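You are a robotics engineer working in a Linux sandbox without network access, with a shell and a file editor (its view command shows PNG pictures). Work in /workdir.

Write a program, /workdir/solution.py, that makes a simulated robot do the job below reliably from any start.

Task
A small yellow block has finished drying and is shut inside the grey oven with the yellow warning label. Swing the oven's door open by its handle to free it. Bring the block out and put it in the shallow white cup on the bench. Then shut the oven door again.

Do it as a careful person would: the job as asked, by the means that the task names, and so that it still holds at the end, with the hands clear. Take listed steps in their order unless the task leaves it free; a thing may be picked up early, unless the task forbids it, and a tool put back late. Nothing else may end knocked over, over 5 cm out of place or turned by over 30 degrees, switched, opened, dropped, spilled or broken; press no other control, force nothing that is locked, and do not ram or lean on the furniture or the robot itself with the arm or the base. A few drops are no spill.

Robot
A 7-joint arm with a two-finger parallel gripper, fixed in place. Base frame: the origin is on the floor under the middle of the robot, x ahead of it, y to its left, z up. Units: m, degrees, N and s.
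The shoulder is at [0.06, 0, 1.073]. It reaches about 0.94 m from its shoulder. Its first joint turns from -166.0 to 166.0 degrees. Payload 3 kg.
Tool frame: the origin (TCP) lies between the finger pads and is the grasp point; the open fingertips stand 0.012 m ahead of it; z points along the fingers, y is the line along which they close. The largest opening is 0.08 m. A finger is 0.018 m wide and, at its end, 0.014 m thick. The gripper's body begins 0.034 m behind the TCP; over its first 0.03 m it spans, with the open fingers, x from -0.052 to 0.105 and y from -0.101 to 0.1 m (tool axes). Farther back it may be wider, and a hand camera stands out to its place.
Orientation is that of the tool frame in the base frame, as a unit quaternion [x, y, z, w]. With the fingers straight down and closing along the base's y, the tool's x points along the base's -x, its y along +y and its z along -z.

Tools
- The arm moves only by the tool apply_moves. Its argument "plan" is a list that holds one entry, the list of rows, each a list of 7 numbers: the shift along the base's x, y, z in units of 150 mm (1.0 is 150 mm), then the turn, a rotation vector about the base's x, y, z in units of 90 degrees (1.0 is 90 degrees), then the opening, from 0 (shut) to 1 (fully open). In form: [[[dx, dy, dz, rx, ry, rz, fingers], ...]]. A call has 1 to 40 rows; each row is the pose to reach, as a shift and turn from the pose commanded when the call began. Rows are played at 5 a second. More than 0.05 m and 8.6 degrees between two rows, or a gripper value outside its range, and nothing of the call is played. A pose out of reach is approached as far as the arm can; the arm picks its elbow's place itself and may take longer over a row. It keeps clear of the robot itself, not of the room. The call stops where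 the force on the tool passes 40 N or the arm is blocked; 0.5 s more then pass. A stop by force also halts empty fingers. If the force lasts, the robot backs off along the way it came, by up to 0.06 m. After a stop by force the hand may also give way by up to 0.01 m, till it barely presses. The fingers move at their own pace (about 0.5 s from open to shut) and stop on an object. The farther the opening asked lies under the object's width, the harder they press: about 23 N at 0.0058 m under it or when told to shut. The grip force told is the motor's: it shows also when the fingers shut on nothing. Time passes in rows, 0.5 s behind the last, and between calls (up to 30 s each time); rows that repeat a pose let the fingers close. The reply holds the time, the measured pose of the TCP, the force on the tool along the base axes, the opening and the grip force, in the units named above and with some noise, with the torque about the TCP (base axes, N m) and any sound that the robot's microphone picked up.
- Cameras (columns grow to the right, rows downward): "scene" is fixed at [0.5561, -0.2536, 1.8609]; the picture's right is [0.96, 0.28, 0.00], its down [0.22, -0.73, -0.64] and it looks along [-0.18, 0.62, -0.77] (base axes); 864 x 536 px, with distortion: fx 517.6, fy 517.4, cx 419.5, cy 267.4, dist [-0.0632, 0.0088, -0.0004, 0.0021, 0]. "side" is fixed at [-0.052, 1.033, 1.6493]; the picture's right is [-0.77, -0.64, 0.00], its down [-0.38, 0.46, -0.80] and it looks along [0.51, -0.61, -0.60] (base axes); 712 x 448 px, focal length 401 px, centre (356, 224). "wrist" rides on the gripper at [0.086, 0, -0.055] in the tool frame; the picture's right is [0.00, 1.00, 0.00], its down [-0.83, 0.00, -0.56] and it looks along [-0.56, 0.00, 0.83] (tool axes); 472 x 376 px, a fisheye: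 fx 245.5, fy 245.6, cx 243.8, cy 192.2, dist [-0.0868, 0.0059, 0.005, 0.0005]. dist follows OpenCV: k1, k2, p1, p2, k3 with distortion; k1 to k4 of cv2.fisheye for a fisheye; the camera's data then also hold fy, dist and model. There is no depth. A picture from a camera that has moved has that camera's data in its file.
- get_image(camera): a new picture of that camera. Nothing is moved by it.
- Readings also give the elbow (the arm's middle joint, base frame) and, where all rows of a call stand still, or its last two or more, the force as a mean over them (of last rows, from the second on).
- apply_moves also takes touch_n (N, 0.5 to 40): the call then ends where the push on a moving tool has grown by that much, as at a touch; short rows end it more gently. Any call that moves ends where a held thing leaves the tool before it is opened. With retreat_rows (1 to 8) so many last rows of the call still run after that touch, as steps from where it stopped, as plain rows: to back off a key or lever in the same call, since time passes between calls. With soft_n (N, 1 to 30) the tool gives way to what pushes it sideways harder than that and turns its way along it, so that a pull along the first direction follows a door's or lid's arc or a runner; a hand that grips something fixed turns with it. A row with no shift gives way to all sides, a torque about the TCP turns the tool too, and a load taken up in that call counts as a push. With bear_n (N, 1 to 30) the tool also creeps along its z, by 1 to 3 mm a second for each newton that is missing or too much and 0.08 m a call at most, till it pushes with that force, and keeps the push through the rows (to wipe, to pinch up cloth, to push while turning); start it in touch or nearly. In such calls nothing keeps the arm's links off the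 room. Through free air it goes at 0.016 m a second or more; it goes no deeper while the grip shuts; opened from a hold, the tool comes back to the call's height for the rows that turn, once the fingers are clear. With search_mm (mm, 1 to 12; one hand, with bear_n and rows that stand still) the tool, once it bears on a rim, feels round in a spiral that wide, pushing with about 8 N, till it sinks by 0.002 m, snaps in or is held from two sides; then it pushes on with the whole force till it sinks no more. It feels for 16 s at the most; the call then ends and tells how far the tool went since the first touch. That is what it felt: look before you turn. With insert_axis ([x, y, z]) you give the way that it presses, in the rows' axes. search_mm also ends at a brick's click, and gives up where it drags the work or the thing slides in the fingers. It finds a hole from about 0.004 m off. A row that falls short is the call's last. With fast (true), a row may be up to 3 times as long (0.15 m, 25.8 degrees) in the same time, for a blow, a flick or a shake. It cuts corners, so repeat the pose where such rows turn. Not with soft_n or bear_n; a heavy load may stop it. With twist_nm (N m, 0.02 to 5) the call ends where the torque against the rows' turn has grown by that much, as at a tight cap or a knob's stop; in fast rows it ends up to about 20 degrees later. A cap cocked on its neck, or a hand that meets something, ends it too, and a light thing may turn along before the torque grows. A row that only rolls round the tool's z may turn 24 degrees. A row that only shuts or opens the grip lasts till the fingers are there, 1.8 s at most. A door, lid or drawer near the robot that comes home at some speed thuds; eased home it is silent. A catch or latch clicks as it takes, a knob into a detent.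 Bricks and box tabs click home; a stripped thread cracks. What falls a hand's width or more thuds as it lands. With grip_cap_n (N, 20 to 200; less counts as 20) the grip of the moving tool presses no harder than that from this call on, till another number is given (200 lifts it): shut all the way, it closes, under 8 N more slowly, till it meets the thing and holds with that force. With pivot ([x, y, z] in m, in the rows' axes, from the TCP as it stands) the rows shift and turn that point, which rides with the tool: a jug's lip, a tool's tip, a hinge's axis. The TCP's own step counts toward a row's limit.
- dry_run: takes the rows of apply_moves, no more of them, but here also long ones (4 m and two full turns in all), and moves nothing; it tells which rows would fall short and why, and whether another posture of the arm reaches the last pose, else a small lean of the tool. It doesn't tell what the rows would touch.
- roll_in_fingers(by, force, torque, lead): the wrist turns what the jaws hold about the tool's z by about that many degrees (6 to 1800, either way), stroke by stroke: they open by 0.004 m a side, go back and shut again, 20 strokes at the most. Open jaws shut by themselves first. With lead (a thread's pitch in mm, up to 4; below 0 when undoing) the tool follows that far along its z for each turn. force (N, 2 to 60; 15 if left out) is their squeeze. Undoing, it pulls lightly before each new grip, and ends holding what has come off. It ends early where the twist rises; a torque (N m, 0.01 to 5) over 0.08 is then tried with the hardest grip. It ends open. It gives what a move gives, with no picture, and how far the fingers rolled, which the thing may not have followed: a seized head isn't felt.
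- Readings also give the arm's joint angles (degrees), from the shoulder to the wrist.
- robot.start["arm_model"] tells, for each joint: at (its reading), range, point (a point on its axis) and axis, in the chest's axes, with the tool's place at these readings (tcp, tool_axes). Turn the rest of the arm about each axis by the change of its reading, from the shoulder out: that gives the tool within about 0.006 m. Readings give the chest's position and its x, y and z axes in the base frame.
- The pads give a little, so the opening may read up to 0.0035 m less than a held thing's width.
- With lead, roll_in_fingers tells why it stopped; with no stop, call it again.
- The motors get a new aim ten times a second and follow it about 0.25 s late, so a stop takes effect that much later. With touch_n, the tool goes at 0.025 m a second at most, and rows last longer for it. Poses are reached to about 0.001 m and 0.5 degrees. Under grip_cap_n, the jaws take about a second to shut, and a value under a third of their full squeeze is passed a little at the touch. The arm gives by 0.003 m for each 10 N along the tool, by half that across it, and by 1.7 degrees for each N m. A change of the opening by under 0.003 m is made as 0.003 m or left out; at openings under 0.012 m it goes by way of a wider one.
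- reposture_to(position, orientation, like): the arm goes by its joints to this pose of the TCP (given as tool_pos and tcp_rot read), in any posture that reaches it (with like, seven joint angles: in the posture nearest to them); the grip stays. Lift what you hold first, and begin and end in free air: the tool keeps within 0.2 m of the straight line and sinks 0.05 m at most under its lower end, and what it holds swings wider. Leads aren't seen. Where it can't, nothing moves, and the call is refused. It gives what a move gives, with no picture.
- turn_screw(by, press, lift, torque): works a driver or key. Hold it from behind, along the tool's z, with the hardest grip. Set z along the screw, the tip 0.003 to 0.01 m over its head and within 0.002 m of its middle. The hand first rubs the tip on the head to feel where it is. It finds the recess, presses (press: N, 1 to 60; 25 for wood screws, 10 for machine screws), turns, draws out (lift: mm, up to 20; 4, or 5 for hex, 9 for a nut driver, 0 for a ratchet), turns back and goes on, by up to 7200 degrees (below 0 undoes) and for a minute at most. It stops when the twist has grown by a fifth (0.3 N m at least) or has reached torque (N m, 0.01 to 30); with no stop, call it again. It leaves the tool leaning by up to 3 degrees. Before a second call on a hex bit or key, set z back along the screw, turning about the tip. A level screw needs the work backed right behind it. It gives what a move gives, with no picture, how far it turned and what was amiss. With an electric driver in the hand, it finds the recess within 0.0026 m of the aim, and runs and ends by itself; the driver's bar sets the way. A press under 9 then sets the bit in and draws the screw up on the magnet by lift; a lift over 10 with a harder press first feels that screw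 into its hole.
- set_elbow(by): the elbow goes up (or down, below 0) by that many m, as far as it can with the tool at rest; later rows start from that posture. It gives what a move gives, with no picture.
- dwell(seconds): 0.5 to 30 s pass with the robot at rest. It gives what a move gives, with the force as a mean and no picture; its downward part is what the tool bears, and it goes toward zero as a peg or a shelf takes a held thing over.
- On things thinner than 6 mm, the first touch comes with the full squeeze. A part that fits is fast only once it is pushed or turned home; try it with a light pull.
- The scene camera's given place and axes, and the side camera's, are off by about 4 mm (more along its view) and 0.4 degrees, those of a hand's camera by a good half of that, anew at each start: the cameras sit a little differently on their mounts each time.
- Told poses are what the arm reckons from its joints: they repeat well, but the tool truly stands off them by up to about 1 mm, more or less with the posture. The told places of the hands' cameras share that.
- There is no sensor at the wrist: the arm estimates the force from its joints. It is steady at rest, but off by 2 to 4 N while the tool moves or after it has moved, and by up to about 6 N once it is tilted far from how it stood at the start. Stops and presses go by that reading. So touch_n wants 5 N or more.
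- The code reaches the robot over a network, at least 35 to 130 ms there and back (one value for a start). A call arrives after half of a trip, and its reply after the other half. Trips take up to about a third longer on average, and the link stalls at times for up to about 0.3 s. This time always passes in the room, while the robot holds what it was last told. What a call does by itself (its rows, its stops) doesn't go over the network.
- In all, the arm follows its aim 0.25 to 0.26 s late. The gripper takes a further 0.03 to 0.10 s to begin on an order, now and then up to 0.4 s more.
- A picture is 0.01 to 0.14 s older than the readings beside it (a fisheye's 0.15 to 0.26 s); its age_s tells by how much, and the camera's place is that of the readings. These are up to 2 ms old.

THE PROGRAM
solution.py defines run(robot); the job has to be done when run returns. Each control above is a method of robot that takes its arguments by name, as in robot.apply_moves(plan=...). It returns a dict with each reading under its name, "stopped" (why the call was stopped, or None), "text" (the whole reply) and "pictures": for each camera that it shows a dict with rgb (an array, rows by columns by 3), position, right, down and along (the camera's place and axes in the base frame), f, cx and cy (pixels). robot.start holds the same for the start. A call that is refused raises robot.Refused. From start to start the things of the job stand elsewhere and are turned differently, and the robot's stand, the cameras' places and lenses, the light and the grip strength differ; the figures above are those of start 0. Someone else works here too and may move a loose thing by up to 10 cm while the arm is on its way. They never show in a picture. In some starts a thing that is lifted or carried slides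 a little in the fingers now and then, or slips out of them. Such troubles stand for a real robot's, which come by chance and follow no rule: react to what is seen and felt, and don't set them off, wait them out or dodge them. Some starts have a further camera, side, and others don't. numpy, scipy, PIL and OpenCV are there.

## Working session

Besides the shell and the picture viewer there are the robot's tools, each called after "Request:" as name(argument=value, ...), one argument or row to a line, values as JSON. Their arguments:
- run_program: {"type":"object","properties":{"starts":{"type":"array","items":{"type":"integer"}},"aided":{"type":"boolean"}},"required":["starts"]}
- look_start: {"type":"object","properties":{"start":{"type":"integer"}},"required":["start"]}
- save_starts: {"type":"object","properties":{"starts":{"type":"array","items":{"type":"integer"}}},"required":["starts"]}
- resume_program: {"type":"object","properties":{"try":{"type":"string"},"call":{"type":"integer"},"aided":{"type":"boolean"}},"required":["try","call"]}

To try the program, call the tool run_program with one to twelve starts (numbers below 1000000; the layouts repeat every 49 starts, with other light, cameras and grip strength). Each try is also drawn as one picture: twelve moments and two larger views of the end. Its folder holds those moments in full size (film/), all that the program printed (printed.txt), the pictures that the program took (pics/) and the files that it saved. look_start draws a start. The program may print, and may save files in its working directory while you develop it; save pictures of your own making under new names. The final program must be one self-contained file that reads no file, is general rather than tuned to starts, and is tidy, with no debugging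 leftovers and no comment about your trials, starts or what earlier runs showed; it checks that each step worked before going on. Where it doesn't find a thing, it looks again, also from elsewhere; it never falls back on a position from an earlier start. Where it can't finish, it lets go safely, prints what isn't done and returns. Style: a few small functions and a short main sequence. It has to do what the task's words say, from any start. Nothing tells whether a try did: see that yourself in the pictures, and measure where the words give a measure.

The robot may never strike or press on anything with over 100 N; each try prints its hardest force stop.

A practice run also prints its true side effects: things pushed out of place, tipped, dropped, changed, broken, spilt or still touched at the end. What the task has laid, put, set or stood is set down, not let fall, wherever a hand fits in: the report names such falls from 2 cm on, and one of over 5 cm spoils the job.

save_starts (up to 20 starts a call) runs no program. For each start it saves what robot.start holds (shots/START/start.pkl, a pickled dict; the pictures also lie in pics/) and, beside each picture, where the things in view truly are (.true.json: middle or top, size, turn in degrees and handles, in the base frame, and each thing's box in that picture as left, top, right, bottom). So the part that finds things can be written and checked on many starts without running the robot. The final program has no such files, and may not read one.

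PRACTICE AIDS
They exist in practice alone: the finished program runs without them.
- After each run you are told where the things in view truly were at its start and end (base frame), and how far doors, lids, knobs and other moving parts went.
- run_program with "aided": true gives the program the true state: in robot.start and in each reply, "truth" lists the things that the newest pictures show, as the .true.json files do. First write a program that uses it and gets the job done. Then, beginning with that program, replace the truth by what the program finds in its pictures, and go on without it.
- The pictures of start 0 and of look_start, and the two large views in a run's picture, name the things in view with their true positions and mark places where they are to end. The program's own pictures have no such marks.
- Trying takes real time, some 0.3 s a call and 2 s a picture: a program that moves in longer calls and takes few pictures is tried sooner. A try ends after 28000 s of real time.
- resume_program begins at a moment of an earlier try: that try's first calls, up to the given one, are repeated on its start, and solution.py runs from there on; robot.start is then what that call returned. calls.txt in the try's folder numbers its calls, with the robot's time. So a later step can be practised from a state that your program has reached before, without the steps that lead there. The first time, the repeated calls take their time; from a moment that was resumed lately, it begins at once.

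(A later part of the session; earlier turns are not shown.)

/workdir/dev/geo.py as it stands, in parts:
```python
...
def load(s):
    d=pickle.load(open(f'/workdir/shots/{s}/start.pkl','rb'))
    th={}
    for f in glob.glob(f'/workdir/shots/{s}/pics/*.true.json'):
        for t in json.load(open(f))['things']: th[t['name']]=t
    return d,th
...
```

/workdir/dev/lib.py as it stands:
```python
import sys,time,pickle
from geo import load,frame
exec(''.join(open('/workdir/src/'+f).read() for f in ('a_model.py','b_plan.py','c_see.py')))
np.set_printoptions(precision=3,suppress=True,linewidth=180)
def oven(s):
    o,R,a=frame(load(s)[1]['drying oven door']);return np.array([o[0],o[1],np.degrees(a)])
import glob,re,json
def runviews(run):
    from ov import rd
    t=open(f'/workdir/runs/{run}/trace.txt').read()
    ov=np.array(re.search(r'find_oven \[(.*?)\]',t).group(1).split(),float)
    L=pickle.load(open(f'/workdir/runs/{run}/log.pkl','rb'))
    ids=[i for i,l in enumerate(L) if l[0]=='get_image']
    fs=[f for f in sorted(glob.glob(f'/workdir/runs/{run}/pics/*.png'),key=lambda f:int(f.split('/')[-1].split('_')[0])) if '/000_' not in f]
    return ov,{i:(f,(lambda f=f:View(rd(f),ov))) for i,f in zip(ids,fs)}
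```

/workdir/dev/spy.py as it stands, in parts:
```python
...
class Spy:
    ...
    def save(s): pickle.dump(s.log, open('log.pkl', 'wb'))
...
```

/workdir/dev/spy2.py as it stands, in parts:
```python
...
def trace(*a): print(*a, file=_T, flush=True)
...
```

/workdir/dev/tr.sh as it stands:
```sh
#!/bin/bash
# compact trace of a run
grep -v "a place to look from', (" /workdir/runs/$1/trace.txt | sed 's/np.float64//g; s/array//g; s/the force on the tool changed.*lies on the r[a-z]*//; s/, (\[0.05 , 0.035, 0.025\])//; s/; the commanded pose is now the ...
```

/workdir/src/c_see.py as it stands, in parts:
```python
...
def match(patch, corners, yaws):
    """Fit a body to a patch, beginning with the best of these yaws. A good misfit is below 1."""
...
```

Request:
run_program(
  starts=[327,328,329,330,331,332,333,334,335,336,337,338],
)

```text
start 327: the program ran to its end; ended at 382 s after 195 calls; force stops 0; side effects: none; picture: runs/041_start327/film.png
truly, at the start (base frame, m): drying oven door middle [0.769, 0.152, 1.073], turned to 0.0 degrees (shut 0.0, open 110.0); glue cup top [0.628, 0.541, 0.804], turned -70.0 degrees
truly, at the end (base frame, m): drying oven door middle [0.769, 0.152, 1.073], turned to -0.0 degrees (shut 0.0, open 110.0); glue block middle [0.628, 0.537, 0.816], turned 74.0 degrees; glue cup top [0.628, 0.541, 0.804], turned -70.0 degrees; small made-up carton front flap middle [0.994, 0.19, 1.554], turned to 100.0 degrees (shut 0.0, open 150.0); small made-up carton middle [1.068, 0.19, 1.47], turned -90.0 degrees; drying oven power switch middle [0.773, 0.3, 0.864], turned to -12.0 degrees (shut -12.0, open 12.0)
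truly, parts that move: drying oven door turns from 0 (shut) to 110 (open) degrees: 0 at the start, 0 to 103.6 on the way, -0 at the end; small made-up carton front flap turns from 0 (shut) to 150 (open) degrees: 100 at the start, 100 to 100 on the way, 100 at the end; drying oven power switch turns from -12 (shut) to 12 (open) degrees: -12 at the start, -12 to -12 on the way, -12 at the end; sample balance side door slides from 0 (shut) to 108 (open) mm: 0 at the start, 0 to 0 on the way, 0 at the end; sample balance tare button slides from 0 (shut) to 2 (open) mm: -0 at the start, -0 to -0 on the way, -0 at the end; small made-up carton left flap turns from 0 (shut) to 150 (open) degrees: 100 at the start, 100 to 100 on the way, 100 at the end
Trouble with the block: the block is not squarely in the fingers
Trouble with the block: the arm was stopped on its way: stopped in row 7: the held thing left the tool; the commanded pose is now the measured one
The block has slipped from the fingers.
Trouble with the block: the arm was stopped on its way: stopped in row 3: the held thing left the tool; the commanded pose is now the measured one
The block has slipped from the fingers.
Trouble with the block: the arm was stopped on its way: stopped in row 5: the held thing left the tool; the commanded pose is now the measured one
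The block has slipped from the fingers.
The block lies in the cup and the oven is shut.

start 328: the program ran to its end; ended at 290 s after 151 calls; force stops 0; side effects: none; picture: runs/041_start328/film.png
truly, at the start (base frame, m): drying oven door middle [0.348, 0.518, 1.073], turned to 0.0 degrees (shut 0.0, open 110.0); glue cup top [0.016, 0.591, 0.804], turned 128.0 degrees; foam sample middle [0.03, 0.818, 1.435]; small made-up carton front flap middle [0.31, 0.744, 1.554], turned to 100.0 degrees (shut 0.0, open 150.0); small made-up carton middle [0.31, 0.818, 1.47], turned 0.0 degrees; small made-up carton left flap middle [0.216, 0.818, 1.548], turned to 100.0 degrees (shut 0.0, open 150.0); sample balance side door middle [-0.088, 0.598, 0.992], slid to 0.0 (shut 0.0, open 0.108)
truly, at the end (base frame, m): drying oven door middle [0.348, 0.518, 1.073], turned to 0.0 degrees (shut 0.0, open 110.0); glue block middle [0.017, 0.596, 0.816], turned -42.0 degrees; glue cup top [0.017, 0.592, 0.804], turned 129.0 degrees; small made-up carton front flap middle [0.31, 0.744, 1.554], turned to 100.0 degrees (shut 0.0, open 150.0); small made-up carton middle [0.31, 0.818, 1.47], turned 0.0 degrees; drying oven power switch middle [0.2, 0.523, 0.864], turned to -12.0 degrees (shut -12.0, open 12.0)
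truly, parts that move: drying oven door turns from 0 (shut) to 110 (open) degrees: 0 at the start, 0 to 84.4 on the way, 0 at the end; small made-up carton front flap turns from 0 (shut) to 150 (open) degrees: 100 at the start, 100 to 100 on the way, 100 at the end; small made-up carton left flap turns from 0 (shut) to 150 (open) degrees: 100 at the start, 100 to 100 on the way, 100 at the end; sample balance side door slides from 0 (shut) to 108 (open) mm: 0 at the start, 0 to 0 on the way, 0 at the end; small made-up carton right flap turns from 0 (shut) to 150 (open) degrees: 100 at the start, 100 to 100 on the way, 100 at the end; drying oven power switch turns from -12 (shut) to 12 (open) degrees: -12 at the start, -12 to -12 on the way, -12 at the end; sample balance tare button slides from 0 (shut) to 2 (open) mm: -0 at the start, -0 to -0 on the way, -0 at the end; drying oven wall switch turns from -12 (shut) to 12 (open) degrees: 12 at the start, 12 to 12 on the way, 12 at the end
The block lies in the cup and the oven is shut.

start 329: the program ran to its end; ended at 279 s after 143 calls; force stops 0; side effects: none; picture: runs/041_start329/film.png
truly, at the start (base frame, m): drying oven door middle [0.398, 0.669, 1.073], turned to 0.0 degrees (shut 0.0, open 110.0); glue cup top [0.111, 0.65, 0.804], turned 85.0 degrees
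truly, at the end (base frame, m): drying oven door middle [0.398, 0.669, 1.073], turned to -0.0 degrees (shut 0.0, open 110.0); glue block middle [0.116, 0.655, 0.816], turned -106.0 degrees; glue cup top [0.112, 0.649, 0.804], turned 85.0 degrees; small made-up carton middle [0.36, 0.968, 1.47], turned 0.0 degrees; drying oven power switch middle [0.25, 0.673, 0.864], turned to -12.0 degrees (shut -12.0, open 12.0)
truly, parts that move: drying oven door turns from 0 (shut) to 110 (open) degrees: 0 at the start, 0 to 79.7 on the way, -0 at the end; drying oven power switch turns from -12 (shut) to 12 (open) degrees: -12 at the start, -12 to -12 on the way, -12 at the end; sample balance side door slides from 0 (shut) to 108 (open) mm: 0 at the start, 0 to 0 on the way, 0 at the end; sample balance tare button slides from 0 (shut) to 2 (open) mm: -0 at the start, -0 to -0 on the way, -0 at the end; small made-up carton front flap turns from 0 (shut) to 150 (open) degrees: 100 at the start, 100 to 100 on the way, 100 at the end; small made-up carton right flap turns from 0 (shut) to 150 (open) degrees: 100 at the start, 100 to 100 on the way, 100 at the end
The block lies in the cup and the oven is shut.

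start 330: the program ran to its end; ended at 302 s after 164 calls; force stops 0; side effects: none; picture: runs/041_start330/film.png
truly, at the start (base frame, m): drying oven door middle [0.719, 0.252, 1.073], turned to 0.0 degrees (shut 0.0, open 110.0); glue cup top [0.598, 0.451, 0.804], turned 171.0 degrees
truly, at the end (base frame, m): drying oven door middle [0.506, -0.013, 1.073], turned to 106.2 degrees (shut 0.0, open 110.0); glue block middle [0.581, 0.53, 0.812], turned 3.0 degrees; glue cup top [0.598, 0.451, 0.804], turned 171.0 degrees; glue cup middle [0.598, 0.451, 0.823], turned 171.0 degrees; drying oven power switch middle [0.723, 0.4, 0.864], turned to -12.0 degrees (shut -12.0, open 12.0); sample balance side door middle [0.798, 0.689, 0.992], slid to 0.0 (shut 0.0, open 0.108); balance pan middle [0.8, 0.79, 0.893], turned -90.0 degrees
truly, parts that move: drying oven door turns from 0 (shut) to 110 (open) degrees: 0 at the start, 0 to 106.2 on the way, 106.2 at the end; small made-up carton front flap turns from 0 (shut) to 150 (open) degrees: 100 at the start, 100 to 100 on the way, 100 at the end; drying oven power switch turns from -12 (shut) to 12 (open) degrees: -12 at the start, -12 to -12 on the way, -12 at the end; small made-up carton right flap turns from 0 (shut) to 150 (open) degrees: 100 at the start, 100 to 100 on the way, 100 at the end; sample balance side door slides from 0 (shut) to 108 (open) mm: 0 at the start, 0 to 0 on the way, 0 at the end; sample balance tare button slides from 0 (shut) to 2 (open) mm: -0 at the start, -0 to -0 on the way, -0 at the end; sample clamp lever turns from 0 (shut) to 80 (open) degrees: 0 at the start, 0 to 0 on the way, 0 at the end
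Trouble with the block: the block is not where it was
Trouble with the block: the block is not where it was
Trouble with the block: the block is not where it was
Trouble with the block: the block is not where it was
Trouble with the block: the block is not where it was
Trouble with the block: the block is not where it was
Trouble with the block: the block is not where it was
Trouble with the block: the block is not where it was
Trouble with the block: the block is not where it was
Not done: put the block into the cup, shut the door (the block has not been seen in the cup).

start 331: the program ran to its end; ended at 426 s after 204 calls; force stops 0; side effects: none; picture: runs/041_start331/film.png
truly, at the start (base frame, m): drying oven door middle [0.869, 0.102, 1.073], turned to 0.0 degrees (shut 0.0, open 110.0); glue cup top [0.663, 0.422, 0.804], turned 8.0 degrees
truly, at the end (base frame, m): drying oven door middle [0.869, 0.102, 1.073], turned to -0.0 degrees (shut 0.0, open 110.0); glue block middle [0.67, 0.418, 0.816], turned 25.0 degrees; glue cup top [0.663, 0.419, 0.804], turned 8.0 degrees; small made-up carton front flap middle [1.094, 0.14, 1.554], turned to 100.0 degrees (shut 0.0, open 150.0); small made-up carton middle [1.168, 0.14, 1.47], turned -90.0 degrees; drying oven power switch middle [0.873, 0.25, 0.864], turned to -12.0 degrees (shut -12.0, open 12.0)
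truly, parts that move: drying oven door turns from 0 (shut) to 110 (open) degrees: 0 at the start, 0 to 105.2 on the way, -0 at the end; small made-up carton front flap turns from 0 (shut) to 150 (open) degrees: 100 at the start, 100 to 100 on the way, 100 at the end; drying oven power switch turns from -12 (shut) to 12 (open) degrees: -12 at the start, -12 to -12 on the way, -12 at the end; sample balance side door slides from 0 (shut) to 108 (open) mm: 0 at the start, 0 to 0 on the way, 0 at the end; sample balance tare button slides from 0 (shut) to 2 (open) mm: -0 at the start, -0 to -0 on the way, -0 at the end; pressure gauge needle turns from 0 (shut) to 270 (open) degrees: -0 at the start, -0 to -0 on the way, -0 at the end; small made-up carton right flap turns from 0 (shut) to 150 (open) degrees: 100 at the start, 100 to 100 on the way, 100 at the end; sample clamp lever turns from 0 (shut) to 80 (open) degrees: 0 at the start, 0 to 0 on the way, 0 at the end
The block lies in the cup and the oven is shut.

start 332: the program ran to its end; ended at 280 s after 136 calls; force stops 0; side effects: none; picture: runs/041_start332/film.png
truly, at the start (base frame, m): drying oven door middle [0.769, 0.102, 1.073], turned to 0.0 degrees (shut 0.0, open 110.0); glue cup top [0.661, 0.366, 0.804], turned -171.0 degrees
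truly, at the end (base frame, m): drying oven door middle [0.769, 0.102, 1.073], turned to -0.0 degrees (shut 0.0, open 110.0); glue block middle [0.657, 0.368, 0.816], turned -26.0 degrees; glue cup top [0.661, 0.366, 0.804], turned -171.0 degrees; small made-up carton front flap middle [0.994, 0.14, 1.554], turned to 100.0 degrees (shut 0.0, open 150.0); small made-up carton middle [1.068, 0.14, 1.47], turned -90.0 degrees; drying oven power switch middle [0.773, 0.25, 0.864], turned to -12.0 degrees (shut -12.0, open 12.0)
truly, parts that move: drying oven door turns from 0 (shut) to 110 (open) degrees: 0 at the start, 0 to 105.1 on the way, -0 at the end; small made-up carton front flap turns from 0 (shut) to 150 (open) degrees: 100 at the start, 100 to 100 on the way, 100 at the end; drying oven power switch turns from -12 (shut) to 12 (open) degrees: -12 at the start, -12 to -12 on the way, -12 at the end; small made-up carton right flap turns from 0 (shut) to 150 (open) degrees: 100 at the start, 100 to 100 on the way, 100 at the end; sample balance side door slides from 0 (shut) to 108 (open) mm: 0 at the start, 0 to 0 on the way, 0 at the end; sample balance tare button slides from 0 (shut) to 2 (open) mm: -0 at the start, -0 to -0 on the way, -0 at the end; sample clamp lever turns from 0 (shut) to 80 (open) degrees: 0 at the start, 0 to 0 on the way, 0 at the end; waste carton front flap turns from 0 (shut) to 150 (open) degrees: 140 at the start, 140 to 140 on the way, 140 at the end
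The block lies in the cup and the oven is shut.

start 333: the program ran to its end; ended at 246 s after 128 calls; force stops 0; side effects: none; picture: runs/041_start333/film.png
truly, at the start (base frame, m): drying oven door middle [0.718, -0.148, 1.073], turned to 0.0 degrees (shut 0.0, open 110.0); glue cup top [0.857, 0.136, 0.804], turned 32.0 degrees
truly, at the end (base frame, m): drying oven door middle [0.718, -0.148, 1.073], turned to -0.0 degrees (shut 0.0, open 110.0); glue block middle [0.857, 0.141, 0.816], turned 119.0 degrees; glue cup top [0.858, 0.136, 0.804], turned 32.0 degrees; small made-up carton front flap middle [0.944, -0.11, 1.554], turned to 100.0 degrees (shut 0.0, open 150.0); small made-up carton middle [1.018, -0.11, 1.47], turned -90.0 degrees; drying oven power switch middle [0.723, 0.0, 0.864], turned to -12.0 degrees (shut -12.0, open 12.0)
truly, parts that move: drying oven door turns from 0 (shut) to 110 (open) degrees: 0 at the start, 0 to 95.8 on the way, -0 at the end; small made-up carton front flap turns from 0 (shut) to 150 (open) degrees: 100 at the start, 100 to 100 on the way, 100 at the end; drying oven power switch turns from -12 (shut) to 12 (open) degrees: -12 at the start, -12 to -12 on the way, -12 at the end; sample balance side door slides from 0 (shut) to 108 (open) mm: 0 at the start, 0 to 0 on the way, 0 at the end; sample balance tare button slides from 0 (shut) to 2 (open) mm: -0 at the start, -0 to -0 on the way, -0 at the end; drying oven wall switch turns from -12 (shut) to 12 (open) degrees: 12 at the start, 12 to 12 on the way, 12 at the end; pressure gauge needle turns from 0 (shut) to 270 (open) degrees: -0 at the start, -0 to -0 on the way, -0 at the end; small made-up carton left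 flap turns from 0 (shut) to 150 (open) degrees: 100 at the start, 100 to 100 on the way, 100 at the end
The block lies in the cup and the oven is shut.

start 334: the program ran to its end; ended at 373 s after 187 calls; force stops 0; side effects: none; picture: runs/041_start334/film.png
truly, at the start (base frame, m): drying oven door middle [0.769, -0.198, 1.073], turned to 0.0 degrees (shut 0.0, open 110.0); glue cup top [0.81, 0.118, 0.804], turned -134.0 degrees
truly, at the end (base frame, m): drying oven door middle [0.769, -0.198, 1.073], turned to -0.0 degrees (shut 0.0, open 110.0); glue block middle [0.807, 0.119, 0.816], turned -43.0 degrees; glue cup top [0.81, 0.118, 0.804], turned -134.0 degrees; small made-up carton front flap middle [0.994, -0.16, 1.554], turned to 100.0 degrees (shut 0.0, open 150.0); small made-up carton middle [1.068, -0.16, 1.47], turned -90.0 degrees
truly, parts that move: drying oven door turns from 0 (shut) to 110 (open) degrees: 0 at the start, 0 to 87.3 on the way, -0 at the end; small made-up carton front flap turns from 0 (shut) to 150 (open) degrees: 100 at the start, 100 to 100 on the way, 100 at the end; drying oven power switch turns from -12 (shut) to 12 (open) degrees: -12 at the start, -12 to -12 on the way, -12 at the end; small made-up carton right flap turns from 0 (shut) to 150 (open) degrees: 100 at the start, 100 to 100 on the way, 100 at the end; sample balance side door slides from 0 (shut) to 108 (open) mm: 0 at the start, 0 to 0 on the way, 0 at the end; sample balance tare button slides from 0 (shut) to 2 (open) mm: -0 at the start, -0 to -0 on the way, -0 at the end
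Trouble with the block: the arm was stopped on its way: stopped in row 4: the held thing left the tool; the commanded pose is now the measured one
The block has slipped from the fingers.
Trouble with the block: the arm was stopped on its way: the held thing left the tool; the commanded pose is now the measured one
The block has slipped from the fingers.
Trouble with the block: the arm was stopped on its way: the held thing left the tool; the commanded pose is now the measured one
The block has slipped from the fingers.
The block lies in the cup and the oven is shut.

start 335: the program ran to its end; ended at 492 s after 222 calls; force stops 0; side effects: none; picture: runs/041_start335/film.png
truly, at the start (base frame, m): drying oven door middle [0.769, 0.152, 1.073], turned to 0.0 degrees (shut 0.0, open 110.0); glue cup top [0.529, 0.335, 0.804], turned -10.0 degrees
truly, at the end (base frame, m): drying oven door middle [0.769, 0.152, 1.073], turned to -0.0 degrees (shut 0.0, open 110.0); glue block middle [0.531, 0.335, 0.816], turned 174.0 degrees; glue cup top [0.529, 0.335, 0.804], turned -10.0 degrees; small made-up carton front flap middle [0.994, 0.19, 1.554], turned to 100.0 degrees (shut 0.0, open 150.0); small made-up carton middle [1.068, 0.19, 1.47], turned -90.0 degrees; drying oven power switch middle [0.773, 0.3, 0.864], turned to -12.0 degrees (shut -12.0, open 12.0)
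truly, parts that move: drying oven door turns from 0 (shut) to 110 (open) degrees: 0 at the start, 0 to 104.9 on the way, -0 at the end; small made-up carton front flap turns from 0 (shut) to 150 (open) degrees: 100 at the start, 100 to 100 on the way, 100 at the end; drying oven power switch turns from -12 (shut) to 12 (open) degrees: -12 at the start, -12 to -12 on the way, -12 at the end; sample balance side door slides from 0 (shut) to 108 (open) mm: 0 at the start, 0 to 0 on the way, 0 at the end; sample balance tare button slides from 0 (shut) to 2 (open) mm: -0 at the start, -0 to -0 on the way, -0 at the end; sample clamp lever turns from 0 (shut) to 80 (open) degrees: 0 at the start, 0 to 0 on the way, 0 at the end; pressure gauge needle turns from 0 (shut) to 270 (open) degrees: -0 at the start, -0 to -0 on the way, -0 at the end; pump button slides from 0 (shut) to 3 (open) mm: -0 at the start, -0 to -0 on the way, -0 at the end
The block lies in the cup and the oven is shut.

start 336: the program ran to its end; ended at 279 s after 142 calls; force stops 0; side effects: none; picture: runs/041_start336/film.png
truly, at the start (base frame, m): drying oven door middle [0.542, 0.262, 1.073], turned to 0.0 degrees (shut 0.0, open 110.0); glue cup top [0.227, 0.366, 0.804], turned 110.0 degrees; sample balance side door middle [0.29, 0.627, 0.992], slid to 0.0 (shut 0.0, open 0.108); foam sample middle [0.529, 0.699, 1.435]; sample balance tare button middle [0.176, 0.572, 0.861], slid to -0.0 (shut 0.0, open 0.002)
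truly, at the end (base frame, m): drying oven door middle [0.542, 0.262, 1.073], turned to -0.0 degrees (shut 0.0, open 110.0); glue block middle [0.23, 0.369, 0.816], turned 33.0 degrees; glue cup top [0.227, 0.366, 0.804], turned 110.0 degrees; small made-up carton middle [0.727, 0.501, 1.47], turned -45.0 degrees; drying oven power switch middle [0.44, 0.37, 0.864], turned to -12.0 degrees (shut -12.0, open 12.0)
truly, parts that move: drying oven door turns from 0 (shut) to 110 (open) degrees: 0 at the start, 0 to 103.9 on the way, -0 at the end; sample balance side door slides from 0 (shut) to 108 (open) mm: 0 at the start, 0 to 0 on the way, 0 at the end; sample balance tare button slides from 0 (shut) to 2 (open) mm: -0 at the start, -0 to -0 on the way, -0 at the end; drying oven power switch turns from -12 (shut) to 12 (open) degrees: -12 at the start, -12 to -12 on the way, -12 at the end; drying oven wall switch turns from -12 (shut) to 12 (open) degrees: 12 at the start, 12 to 12 on the way, 12 at the end
Trouble with the block: the arm was stopped on its way: the held thing left the tool; the commanded pose is now the measured one
The block has slipped from the fingers.
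Trouble with the block: the arm was stopped on its way: stopped in row 5: the held thing left the tool; the commanded pose is now the measured one
The block has slipped from the fingers.
The block lies in the cup and the oven is shut.

start 337: the program ran to its end; ended at 271 s after 132 calls; force stops 0; side effects: none; picture: runs/041_start337/film.png
truly, at the start (base frame, m): drying oven door middle [0.769, 0.152, 1.073], turned to 0.0 degrees (shut 0.0, open 110.0); glue cup top [0.708, 0.525, 0.804], turned -146.0 degrees
truly, at the end (base frame, m): drying oven door middle [0.769, 0.152, 1.073], turned to 0.0 degrees (shut 0.0, open 110.0); glue block middle [0.711, 0.526, 0.816], turned -119.0 degrees; glue cup top [0.708, 0.525, 0.804], turned -146.0 degrees; small made-up carton front flap middle [0.994, 0.19, 1.554], turned to 100.0 degrees (shut 0.0, open 150.0); small made-up carton middle [1.068, 0.19, 1.47], turned -90.0 degrees; drying oven power switch middle [0.773, 0.3, 0.864], turned to -12.0 degrees (shut -12.0, open 12.0)
truly, parts that move: drying oven door turns from 0 (shut) to 110 (open) degrees: 0 at the start, 0 to 104.9 on the way, 0 at the end; small made-up carton front flap turns from 0 (shut) to 150 (open) degrees: 100 at the start, 100 to 100 on the way, 100 at the end; drying oven power switch turns from -12 (shut) to 12 (open) degrees: -12 at the start, -12 to -12 on the way, -12 at the end; small made-up carton right flap turns from 0 (shut) to 150 (open) degrees: 100 at the start, 100 to 100 on the way, 100 at the end; sample balance side door slides from 0 (shut) to 108 (open) mm: 0 at the start, 0 to 0 on the way, 0 at the end; sample balance tare button slides from 0 (shut) to 2 (open) mm: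 -0 at the start, -0 to -0 on the way, -0 at the end; sample clamp lever turns from 0 (shut) to 80 (open) degrees: 0 at the start, 0 to 0 on the way, 0 at the end; drying oven wall switch turns from -12 (shut) to 12 (open) degrees: 12 at the start, 12 to 12 on the way, 12 at the end
The block lies in the cup and the oven is shut.

start 338: the program ran to its end; ended at 353 s after 177 calls; force stops 0; side effects: none; picture: runs/041_start338/film.png
truly, at the start (base frame, m): drying oven door middle [0.819, 0.102, 1.073], turned to 0.0 degrees (shut 0.0, open 110.0); glue cup top [0.596, 0.37, 0.804], turned 144.0 degrees
truly, at the end (base frame, m): drying oven door middle [0.819, 0.102, 1.073], turned to -0.0 degrees (shut 0.0, open 110.0); glue block middle [0.591, 0.37, 0.816], turned 28.0 degrees; glue cup top [0.596, 0.37, 0.804], turned 144.0 degrees; small made-up carton front flap middle [1.044, 0.14, 1.554], turned to 100.0 degrees (shut 0.0, open 150.0); small made-up carton middle [1.118, 0.14, 1.47], turned -90.0 degrees; drying oven power switch middle [0.823, 0.25, 0.864], turned to -12.0 degrees (shut -12.0, open 12.0)
truly, parts that move: drying oven door turns from 0 (shut) to 110 (open) degrees: 0 at the start, 0 to 103.4 on the way, -0 at the end; small made-up carton front flap turns from 0 (shut) to 150 (open) degrees: 100 at the start, 100 to 100 on the way, 100 at the end; drying oven power switch turns from -12 (shut) to 12 (open) degrees: -12 at the start, -12 to -12 on the way, -12 at the end; small made-up carton right flap turns from 0 (shut) to 150 (open) degrees: 100 at the start, 100 to 100 on the way, 100 at the end; sample balance side door slides from 0 (shut) to 108 (open) mm: 0 at the start, 0 to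 0 on the way, 0 at the end; sample balance tare button slides from 0 (shut) to 2 (open) mm: -0 at the start, -0 to -0 on the way, -0 at the end; drying oven wall switch turns from -12 (shut) to 12 (open) degrees: 12 at the start, 12 to 12 on the way, 12 at the end; small made-up carton left flap turns from 0 (shut) to 150 (open) degrees: 100 at the start, 100 to 100 on the way, 100 at the end
Trouble with the block: the arm was stopped on its way: the held thing left the tool; the commanded pose is now the measured one
The block has slipped from the fingers.
Trouble with the block: the arm was stopped on its way: the held thing left the tool; the commanded pose is now the measured one
The block has slipped from the fingers.
Trouble with the block: the arm was stopped on its way: stopped in row 10: the held thing left the tool; the commanded pose is now the measured one
The block has slipped from the fingers.
Trouble with the block: the arm was stopped on its way: stopped in row 8: the held thing left the tool; the commanded pose is now the measured one
The block has slipped from the fingers.
The block lies in the cup and the oven is shut.
```

```bash
cd /workdir; dev/tr.sh 041_start330 170 | head -60; cd dev; python - <<'E'
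from lib import *
from PIL import Image
ov,V=runviews('041_start330')
ks=sorted(V); print(ks)
ims=[np.array(Image.open(V[k][0]).convert('RGB')) for k in ks[-12:]]
Image.fromarray(np.concatenate([np.concatenate(ims[i:i+3],1) for i in (0,3)],0)).save('/workdir/pics/c41.png')
E
```

```text
4 spot_door ((-4.4), (([ 0.008,  0.003, -1.117]), (0.1542943107533075)), 'believed 0.0') 0.1s
8 spot_door ((-0.4), (([0.011, 0.01 , 0.938]), (0.0902178292502029)), 'believed 0.0') 0.1s
8 find_oven [ 0.717  0.037 -0.172] 4.7s
12 spot_cup [-0.116  0.412  0.845] 0.1s
12 plan ('swing the door', ((0.9), [105.0, 1.178, 34.457, 31.675, 34.285, 11.079, 7.535, 3.729], [47, 11, -10, 92, -18, 47, 35])) 3.3s
29 pull_handle ('Fmax 7', 0.0399) 5.3s
35 spot_door ((103.8), (([ -0.003,   0.004, 105.598]), (0.08569739773076088)), 'believed 105.0') 0.1s
39 spot_block (([0.083, 0.327, 1.032]), 14) 0.1s
43 spot_block (([0.084, 0.326, 1.032]), 14) 0.1s
43 plan ('take the block', ((8.6), [-0.12, 18.393, 57.28, -0.49, 36.152, -3.45, 0.004], [1, 21, 32, 111, 38, -9, -48])) 1.6s
56 take_block ('Fmax 4', 0.0343) 2.5s
56 plan ('set the block down', ((6.2), [-0.123, 0.219, 4.317, -15.0, 0.004], [80, 30, -42, 122, 105, -8, -64])) 1.0s
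  REFUSED 59 reposture_to it found no way there; nothing moved
60 plan ('set the block down', ((4.0), [-0.198, 0.509, 3.422, -2.512, 0.001], [115, 69, -67, 109, 31, 12, 50])) 1.1s
  STOP 66 apply_moves 6 stopped in row 14:  [0.5, 0.5, -0.1] 0.0343
68 put_block ('Fmax 3', 0.0393) 6.7s
73 spot_cup [-0.113  0.41   0.845] 0.0s
73 spot_block (([-0.189,  0.508,  0.812]), 3) 0.1s
73 plan ('take the block', ((0.3), [-0.004, -0.118, 17.754, -0.468, 90.0, -0.384, 0.003], [95, 49, -54, 95, 34, 45, 31])) 1.8s
80 take_block TROUBLE the block is not where it was
85 spot_cup [-0.117  0.411  0.845] 0.1s
85 spot_block (([-0.135,  0.492,  0.812]), 4) 0.1s
85 plan ('take the block', ((3.2), [0.828, 3.105, 12.028, -0.115, 90.0, 0.553, 0.003], [67, 44, -32, 82, 38, 57, -73])) 1.7s
94 take_block TROUBLE the block is not where it was
98 spot_cup [-0.121  0.415  0.845] 0.1s
98 spot_block (([-0.14 ,  0.495,  0.812]), 4) 0.1s
98 plan ('take the block', ((3.1), [1.295, 3.192, 12.162, -0.383, 90.0, 2.202, 0.003], [62, 42, -24, 83, 31, 54, -70])) 1.6s
104 take_block TROUBLE the block is not where it was
108 spot_cup [-0.122  0.416  0.845] 0.1s
108 spot_block (([-0.141,  0.496,  0.812]), 3) 0.1s
108 plan ('take the block', ((3.2), [0.703, 3.363, 12.036, -0.34, 90.0, 0.146, 0.003], [59, 41, -19, 83, 28, 53, -68])) 1.7s
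114 take_block TROUBLE the block is not where it was
118 spot_cup [-0.119  0.414  0.845] 0.1s
118 spot_block (([-0.138,  0.494,  0.812]), 4) 0.1s
118 plan ('take the block', ((3.2), [1.066, 3.316, 12.122, 0.261, 90.0, 2.555, 0.003], [69, 45, -34, 82, 40, 57, -74])) 1.5s
124 take_block TROUBLE the block is not where it was
128 spot_cup [-0.12   0.414  0.845] 0.1s
128 spot_block (([-0.139,  0.494,  0.812]), 4) 0.1s
128 plan ('take the block', ((3.1), [1.426, 3.498, 12.184, -0.259, 90.0, 1.134, 0.003], [63, 42, -26, 83, 33, 55, -71])) 1.7s
134 take_block TROUBLE the block is not where it was
138 spot_cup [-0.12   0.415  0.845] 0.0s
138 spot_block (([-0.139,  0.495,  0.812]), 4) 0.1s
138 plan ('take the block', ((3.1), [1.371, 3.213, 12.103, -0.49, 90.0, -0.716, 0.003], [64, 43, -26, 82, 33, 55, -71])) 1.4s
144 take_block TROUBLE the block is not where it was
148 spot_cup [-0.121  0.414  0.845] 0.0s
148 spot_block (([-0.139,  0.495,  0.812]), 3) 0.1s
148 plan ('take the block', ((3.1), [1.2, 2.949, 11.935, -0.054, 90.0, 0.271, 0.003], [62, 42, -24, 83, 31, 54, -69])) 1.5s
154 take_block TROUBLE the block is not where it was
158 spot_cup [-0.12   0.415  0.845] 0.0s
158 spot_block (([-0.139,  0.495,  0.812]), 4) 0.1s
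158 plan ('take the block', ((3.2), [1.116, 3.483, 11.977, 0.013, 90.0, -0.801, 0.003], [59, 41, -20, 83, 28, 53, -68])) 1.5s
164 take_block TROUBLE the block is not where it was
cpu 90 calls 165
[4, 8, 12, 35, 39, 43, 52, 73, 79, 85, 93, 98, 103, 108, 113, 118, 123, 128, 133, 138, 143, 148, 153, 158, 163]
```

View /workdir/pics/c41.png

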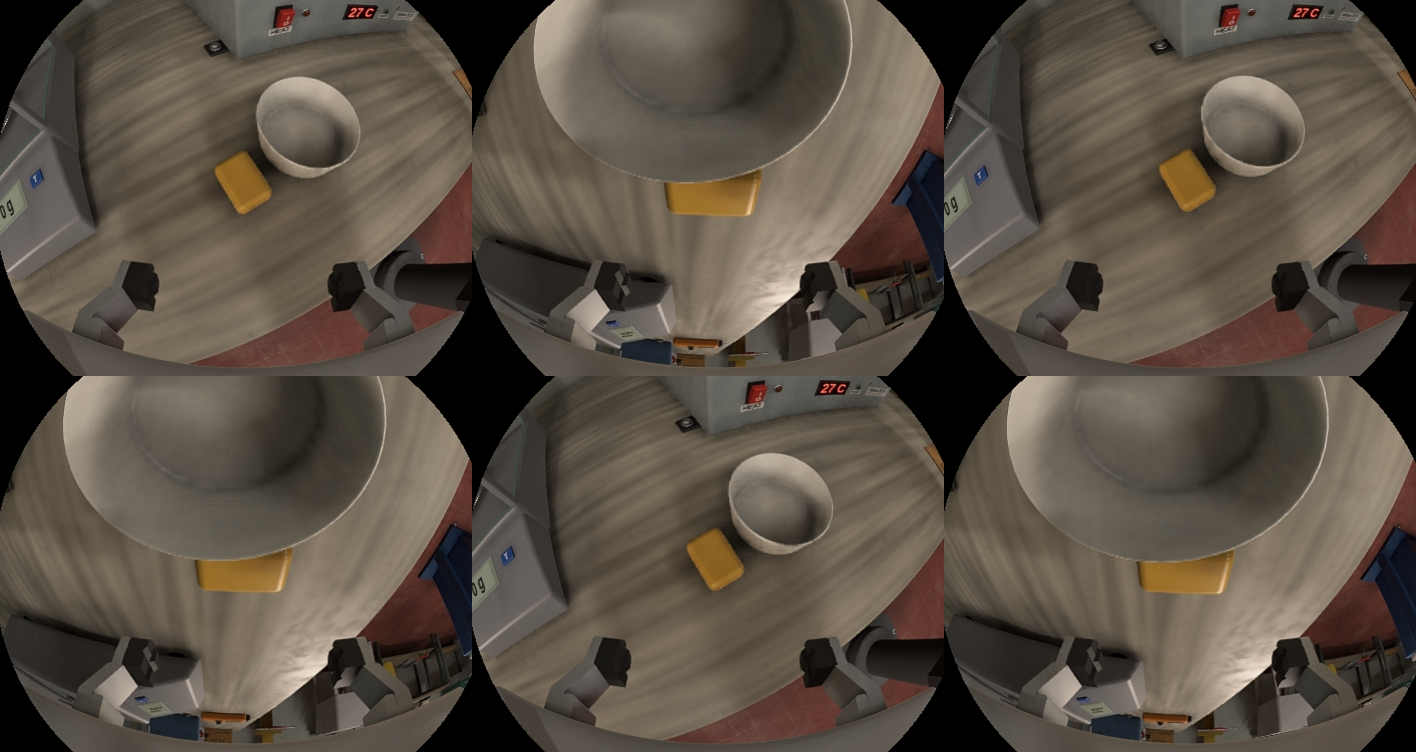

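```bash
cd /workdir/dev; cat > c42.py <<'E'
import pickle,sys,glob,re,numpy as np
np.set_printoptions(precision=3,suppress=True)
# where the block was lost, and what was seen next
for run in sorted(glob.glob('/workdir/runs/0[3-9][0-9]_*')):
    if len(sys.argv)>1 and not any(a in run for a in sys.argv[1:]): continue
    try: L=pickle.load(open(run+'/log.pkl','rb'))
    except Exception: continue
    t=open(run+'/trace.txt').read()
    m=re.search(r'find_oven \[(.*?)\]',t)
    if not m: continue
    ov=np.array(m.group(1).split(),float);a=np.radians(ov[2]);R=np.array([[np.cos(a),-np.sin(a),0],[np.sin(a),np.cos(a),0],[0,0,1]])
    for i,(n,k,o,_) in enumerate(L):
        if 'left the tool' in str(o.get('stopped')):
            p=(np.array(o['tool_pos'])-[ov[0],ov[1],0])@R
            nxt=[l for l in t.split('\n') if re.match(r'\d+ spot_block \(',l) and int(l.split()[0])>i]
            s=re.sub(r'np.float64|array','',nxt[0])[:90] if nxt else ''
            print(run.split('/')[-1],i,p,'->',s)
E
python c42.py
```

```text
030_start99 261 [-0.135  0.336  0.918] -> 266 spot_block (([-0.199,  0.309,  0.812]), 131, ([0.05 , 0.035, 0.025])) 0.1s
030_start99 299 [-0.149  0.265  0.939] -> 304 spot_block (([-0.152,  0.278,  0.812]), 125, ([0.05 , 0.035, 0.025])) 0.1s
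030_start99 425 [-0.131  0.253  0.931] -> 430 spot_block (([-0.127,  0.253,  0.812]), 128, ([0.05 , 0.035, 0.025])) 0.1s
031_start107 85 [-0.124  0.284  0.893] -> 90 spot_block (([-0.112,  0.286,  0.812]), 135, ([0.05 , 0.035, 0.025])) 0.1s
031_start107 100 [-0.113  0.287  0.898] -> 105 spot_block (([-0.114,  0.296,  0.812]), 157, ([0.05 , 0.035, 0.025])) 0.1s
031_start148 150 [-0.132  0.316  0.889] -> 155 spot_block (([-0.145,  0.308,  0.812]), 159, ([0.05 , 0.035, 0.025])) 0.1s
033_start211 72 [-0.003  0.233  1.094] -> 78 spot_block (([-0.038,  0.389,  0.818]), 116, ([0.05 , 0.025, 0.035])) 0.1s
033_start211 95 [-0.191  0.509  0.915] -> 102 spot_block (([-0.191,  0.504,  0.817]), 0, ([0.05 , 0.035, 0.025])) 0.0s
033_start216 80 [-0.121  0.203  0.929] -> 85 spot_block (([-0.121,  0.209,  0.812]), 66, ([0.05 , 0.035, 0.025])) 0.1s
033_start216 97 [-0.121  0.208  0.892] -> 102 spot_block (([-0.109,  0.204,  0.812]), 105, ([0.05 , 0.035, 0.025])) 0.1s
033_start217 60 [-0.122  0.166  0.881] -> 67 spot_block (([-0.152,  0.156,  0.812]), 14, ([0.05 , 0.035, 0.025])) 0.1s
033_start218 60 [-0.133  0.422  0.88 ] -> 67 spot_block (([-0.136,  0.419,  0.812]), 24, ([0.05 , 0.035, 0.025])) 0.1s
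033_start223 93 [-0.14   0.359  0.857] -> 98 spot_block (([-0.134,  0.374,  0.812]), 154, ([0.05 , 0.035, 0.025])) 0.1s
033_start224 88 [0.034 0.171 1.087] -> 90 spot_block (([0.048, 0.168, 1.032]), 160, ([0.05 , 0.035, 0.025])) 0.0s
033_start224 100 [-0.003  0.185  1.096] -> 106 spot_block (([-0.096,  0.227,  0.812]), 123, ([0.05 , 0.035, 0.025])) 0.1s
034_start226 56 [-0.128  0.109  0.957] -> 61 spot_block (([-0.151,  0.196,  0.812]), 112, ([0.05 , 0.035, 0.025])) 0.1s
034_start232 126 [-0.138  0.114  0.88 ] -> 131 spot_block (([-0.139,  0.118,  0.812]), 68, ([0.05 , 0.035, 0.025])) 0.1s
034_start237 95 [-0.121  0.23   0.931] -> 100 spot_block (([-0.121,  0.231,  0.812]), 152, ([0.05 , 0.035, 0.025])) 0.1s
034_start240 75 [-0.124  0.234  0.921] -> 82 spot_block (([-0.134,  0.228,  0.812]), 99, ([0.05 , 0.035, 0.025])) 0.1s
034_start241 89 [-0.121  0.281  0.885] -> 96 spot_block (([-0.138,  0.277,  0.818]), 121, ([0.05 , 0.025, 0.035])) 0.1s
034_start242 76 [-0.126  0.464  0.924] -> 81 spot_block (([-0.128,  0.465,  0.812]), 137, ([0.05 , 0.035, 0.025])) 0.1s
035_start257 146 [0.007 0.253 1.096] -> 166 spot_block (([-0.063,  0.411,  0.812]), 19, ([0.05 , 0.035, 0.025])) 0.1s
036_start103 162 [-0.125  0.284  0.932] -> 167 spot_block (([-0.138,  0.288,  0.812]), 153, ([0.05 , 0.035, 0.025])) 0.1s
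036_start264 140 [-0.093  0.347  1.063] -> 145 spot_block (([-0.116,  0.375,  0.812]), 12, ([0.05 , 0.035, 0.025])) 0.1s
036_start307 74 [-0.136  0.37   0.926] -> 79 spot_block (([-0.152,  0.365,  0.812]), 137, ([0.05 , 0.035, 0.025])) 0.1s
036_start313 93 [-0.171  0.331  1.213] -> 117 spot_block (([0.073, 0.173, 1.032]), 162, ([0.05 , 0.035, 0.025])) 0.1s
036_start99 83 [-0.167  0.228  1.189] -> 118 spot_block (([0.193, 0.059, 1.032]), 96, ([0.05 , 0.035, 0.025])) 0.1s
041_start327 114 [-0.129  0.335  0.903] -> 119 spot_block (([-0.134,  0.334,  0.812]), 50, ([0.05 , 0.035, 0.025])) 0.1s
041_start327 129 [-0.134  0.334  0.857] -> 134 spot_block (([-0.127,  0.328,  0.812]), 59, ([0.05 , 0.035, 0.025])) 0.0s
041_start327 144 [-0.127  0.327  0.881] -> 149 spot_block (([-0.128,  0.333,  0.812]), 62, ([0.05 , 0.035, 0.025])) 0.1s
041_start334 73 [-0.126  0.133  0.847] -> 81 spot_block (([-0.122,  0.144,  0.812]), 56, ([0.05 , 0.035, 0.025])) 0.1s
041_start334 91 [-0.122  0.144  0.872] -> 96 spot_block (([-0.122,  0.148,  0.812]), 95, ([0.05 , 0.035, 0.025])) 0.1s
041_start334 111 [-0.102  0.494  1.179] -> 116 spot_block (([-0.096,  0.486,  0.825]), 46, ([0.035, 0.025, 0.05 ])) 0.1s
041_start334 127 [-0.135  0.408  1.11 ] -> 132 spot_block (([-0.186,  0.531,  0.812]), 118, ([0.05 , 0.035, 0.025])) 0.1s
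041_start336 69 [-0.147  0.149  0.895] -> 74 spot_block (([-0.131,  0.187,  0.812]), 132, ([0.05 , 0.035, 0.025])) 0.1s
041_start336 85 [-0.131  0.188  0.88 ] -> 90 spot_block (([-0.133,  0.185,  0.812]), 128, ([0.05 , 0.035, 0.025])) 0.1s
041_start338 74 [-0.109  0.26   0.992] -> 79 spot_block (([-0.245,  0.291,  0.812]), 63, ([0.05 , 0.035, 0.025])) 0.1s
041_start338 92 [-0.144  0.358  0.996] -> 97 spot_block (([-0.028,  0.245,  0.825]), 114, ([0.035, 0.025, 0.05 ])) 0.1s
041_start338 107 [-0.042  0.24   0.955] -> 112 spot_block (([-0.04 ,  0.24 ,  0.825]), 100, ([0.035, 0.025, 0.05 ])) 0.1s
041_start338 122 [-0.042  0.24   0.93 ] -> 127 spot_block (([-0.125,  0.241,  0.812]), 2, ([0.05 , 0.035, 0.025])) 0.1s
```

```bash
cd /workdir; dev/tr.sh 041_start334 190 | sed -n 6,60p; dev/tr.sh 041_start338 190 | sed -n 6,60p
```

```text
29 pull_handle ('Fmax 6', 0.0399) 5.4s
34 spot_door ((88.4), (([ 0.002, -0.002, 87.405]), (0.06764976740204125)), 'believed 87.9') 0.1s
38 spot_block (([0.136, 0.281, 1.032]), 60) 0.1s
45 spot_block (([0.147, 0.284, 1.032]), 61) 0.1s
45 plan ('draw the block forward', ((1.1), [41.717, 68.366, 0.018, 0.08, 0.029, -0.028, 1.0, 0.06, 0.0], [97, -23, -112, 120, 73, 40, 64])) 5.2s
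  STOP 51 apply_moves 5 stopped in row 4:  [-6.3, -2.3, -1.0] 0.0799
55 stroke ('Fmax 8', 0.0799) 2.2s
59 spot_block (([0.065, 0.249, 1.032]), 62) 0.1s
59 plan ('take the block', ((4.5), [-0.964, 5.679, 41.686, -0.253, 40.303, 19.85, 0.004], [45, 19, -58, 115, 21, 15, -1])) 1.6s
68 take_block ('Fmax 6', 0.0498) 2.4s
68 plan ('set the block down', ((1.7), [-0.126, 0.134, -58.386, -5.733, 0.001], [35, 38, -56, 126, 34, 7, 19])) 1.1s
  STOP 73 apply_moves 6 stopped in row 1: the held thing left the tool [0.3, 0.5, -1.0] 0.0
  STOP 74 apply_moves 6 stopped in row 6:  [0.0, 0.7, 0.1] 0.0
76 put_block ('Fmax 2', 0.0538) 3.4s
81 spot_cup None 0.0s
81 spot_block (([-0.122,  0.144,  0.812]), 56) 0.1s
81 plan ('take the block', ((0.4), [-2.5, 0.242, 17.522, 0.466, 90.0, 0.108, 0.003], [34, 51, -67, 102, 33, 61, 82])) 1.9s
  STOP 91 apply_moves None stopped in row 4: the held thing left the tool [1.1, -0.1, 0.2] 0.0
91 take_block TROUBLE the arm was stopped on its way: stopped in row 4: the held thing left the tool
96 spot_cup None 0.1s
96 spot_block (([-0.122,  0.148,  0.812]), 95) 0.1s
96 plan ('take the block', ((0.4), [-2.122, -0.064, 17.901, -0.47, 90.0, -0.436, 0.003], [44, 58, -75, 111, 52, 51, 33])) 1.7s
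106 take_block ('Fmax 4', 0.0343) 2.2s
106 plan ('set the block down', ((4.2), [0.048, 0.526, -43.671, -9.913, 0.003], [5, 43, 7, 76, -14, 57, 61])) 1.0s
  STOP 111 reposture_to None the held thing left the tool [-1.2, -1.5, -0.2] 0.0
111 put_block TROUBLE the arm was stopped on its way: the held thing left the tool
116 spot_cup [0.047 0.527 0.845] 0.1s
116 spot_block (([-0.096,  0.486,  0.825]), 46, ([0.035, 0.025, 0.05 ])) 0.1s
116 plan ('take the block', ((0.2), [-0.04, -0.097, 17.813, -0.308, 90.0, -0.641, 0.004], [8, 13, -1, 123, 23, 32, -58])) 1.9s
126 take_block ('Fmax 3', 0.0244) 2.3s
126 plan ('set the block down', ((2.6), [0.047, 0.527, -44.119, -8.191, 0.0], [1, 42, 12, 76, -19, 58, 64])) 1.0s
  STOP 127 reposture_to None the held thing left the tool [-3.3, -1.4, -0.4] 0.0
127 put_block TROUBLE the arm was stopped on its way: the held thing left the tool
132 spot_cup [0.049 0.526 0.845] 0.1s
132 spot_block (([-0.186,  0.531,  0.812]), 118) 0.1s
132 plan ('take the block', ((0.5), [-2.347, 0.057, 17.618, 0.041, 90.0, 0.261, 0.004], [51, 9, -35, 133, -20, 38, 95])) 1.8s
145 take_block ('Fmax 4', 0.0343) 2.1s
145 plan ('set the block down', ((4.2), [0.049, 0.526, -43.437, -10.285, 0.003], [-1, 45, 15, 75, -20, 59, 63])) 1.1s
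149 spot_cup [0.05  0.53  0.845] 0.1s
153 put_block ('Fmax 2', 0.0383) 3.3s
158 spot_cup [0.051 0.53  0.845] 0.0s
158 spot_block (([0.051, 0.53 , 0.817]), 0) 0.0s
158 plan ('swing the door', ((1.1), [1.5, 1.178, 56.144, 55.753, 58.16, -22.595, -0.042, -5.063], [-93, 30, 29, 66, 32, 122, -120])) 3.1s
  STOP 179 apply_moves 8 stopped in row 6:  [-7.0, 2.6, -3.9] 0.0119
181 pull_handle ('Fmax 8', 0.0399) 7.2s
187 spot_door ((0.0), (([-0.   ,  0.002,  0.134]), (0.08739353056460639)), 'believed 0.0') 0.1s
cpu 91 calls 188
29 pull_handle ('Fmax 13', 0.0398) 5.7s
34 spot_door ((108.4), (([  0.006,  -0.007, 104.657]), (0.16884100385115625)), 'believed 105.0') 0.1s
40 spot_block (([0.156, 0.102, 1.032]), 99) 0.1s
44 spot_block (([0.155, 0.1  , 1.032]), 99) 0.1s
44 plan ('draw the block forward', ((1.3), [-24.227, 69.874, 11.557, 0.026, -0.009, -0.046, 1.0, 0.06, 0.0], [64, 37, -67, 105, -89, 9, -33])) 5.0s
  STOP 51 apply_moves 5 stopped in row 4:  [0.8, -1.6, 3.2] 0.0253
55 stroke ('Fmax 10', 0.0253) 2.1s
60 spot_block (([0.066, 0.17 , 1.032]), 100) 0.1s
60 plan ('take the block', ((3.7), [-0.894, -1.077, 40.341, -0.379, 40.993, -0.856, 0.004], [21, 17, -18, 107, 21, 18, -19])) 1.6s
72 take_block ('Fmax 5', 0.0495) 2.3s
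72 plan ('set the block down', ((1.6), [-0.127, 0.292, 14.019, -4.883, 0.002], [29, 23, -9, 127, 23, -5, -14])) 1.3s
  STOP 74 reposture_to None the held thing left the tool [1.5, -3.3, 0.2] 0.0
74 put_block TROUBLE the arm was stopped on its way: the held thing left the tool
79 spot_cup [-0.216  0.467  0.845] 0.1s
79 spot_block (([-0.245,  0.291,  0.812]), 63) 0.1s
79 plan ('take the block', ((0.4), [-0.42, 0.004, 17.602, -0.427, 90.0, -0.982, 0.004], [23, 6, -3, 137, 28, 26, -66])) 1.8s
89 take_block ('Fmax 5', 0.0343) 2.4s
89 plan ('set the block down', ((2.9), [-0.216, 0.467, 84.047, -5.227, 0.006], [33, 23, 0, 111, 15, 40, -61])) 1.2s
  STOP 92 reposture_to None the held thing left the tool [0.7, 14.5, -4.1] 0.0
92 put_block TROUBLE the arm was stopped on its way: the held thing left the tool
97 spot_cup [-0.219  0.468  0.845] 0.1s
97 spot_block (([-0.028,  0.245,  0.825]), 114, ([0.035, 0.025, 0.05 ])) 0.1s
97 plan ('take the block', ((2.5), [-1.38, -4.253, 20.975, 0.363, 82.505, -2.216, 0.004], [27, 30, -18, 103, 22, 29, -23])) 1.9s
  STOP 107 apply_moves None stopped in row 10: the held thing left the tool [1.4, -1.8, 1.6] 0.0
107 take_block TROUBLE the arm was stopped on its way: stopped in row 10: the held thing left the tool
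112 spot_cup None 0.1s
112 spot_block (([-0.04 ,  0.24 ,  0.825]), 100, ([0.035, 0.025, 0.05 ])) 0.1s
112 plan ('take the block', ((1.6), [-0.799, -0.398, 18.404, -0.367, 88.731, -0.349, 0.004], [28, 30, -19, 101, 15, 32, -7])) 1.9s
  STOP 122 apply_moves None stopped in row 8: the held thing left the tool [1.9, -2.2, -0.7] 0.0
122 take_block TROUBLE the arm was stopped on its way: stopped in row 8: the held thing left the tool
127 spot_cup None 0.1s
127 spot_block (([-0.125,  0.241,  0.812]), 2) 0.1s
127 plan ('take the block', ((0.3), [-0.074, 0.079, 17.694, 0.109, 90.0, -0.893, 0.004], [37, 21, -24, 120, 11, 23, 5])) 1.8s
137 take_block ('Fmax 15', 0.0341) 2.1s
137 plan ('set the block down', ((2.8), [-0.219, 0.468, 28.976, -5.073, 0.006], [47, 22, -13, 115, 6, 31, 3])) 1.1s
141 spot_cup [-0.225  0.473  0.845] 0.1s
  STOP 143 apply_moves 6 stopped in row 11:  [2.0, -3.3, 3.0] 0.0341
  STOP 144 apply_moves 6 stopped in row 2:  [2.4, -2.7, 3.4] 0.0341
146 put_block ('Fmax 5', 0.0392) 3.3s
151 spot_cup [-0.222  0.474  0.845] 0.1s
151 spot_block (([-0.222,  0.474,  0.817]), 0) 0.0s
151 plan ('swing the door', ((1.1), [1.5, 1.178, 53.226, 51.396, 56.145, -3.269, 6.779, 11.321], [-73, 18, 29, 80, 26, 126, -135])) 3.8s
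  STOP 170 apply_moves 8 stopped in row 7:  [-0.9, -1.3, 2.2] 0.0119
172 pull_handle ('Fmax 20', 0.0398) 5.8s
177 spot_door ((1.2), (([0.001, 0.002, 1.477]), (0.18575045407737736)), 'believed 0.0') 0.1s
cpu 82 calls 178
```

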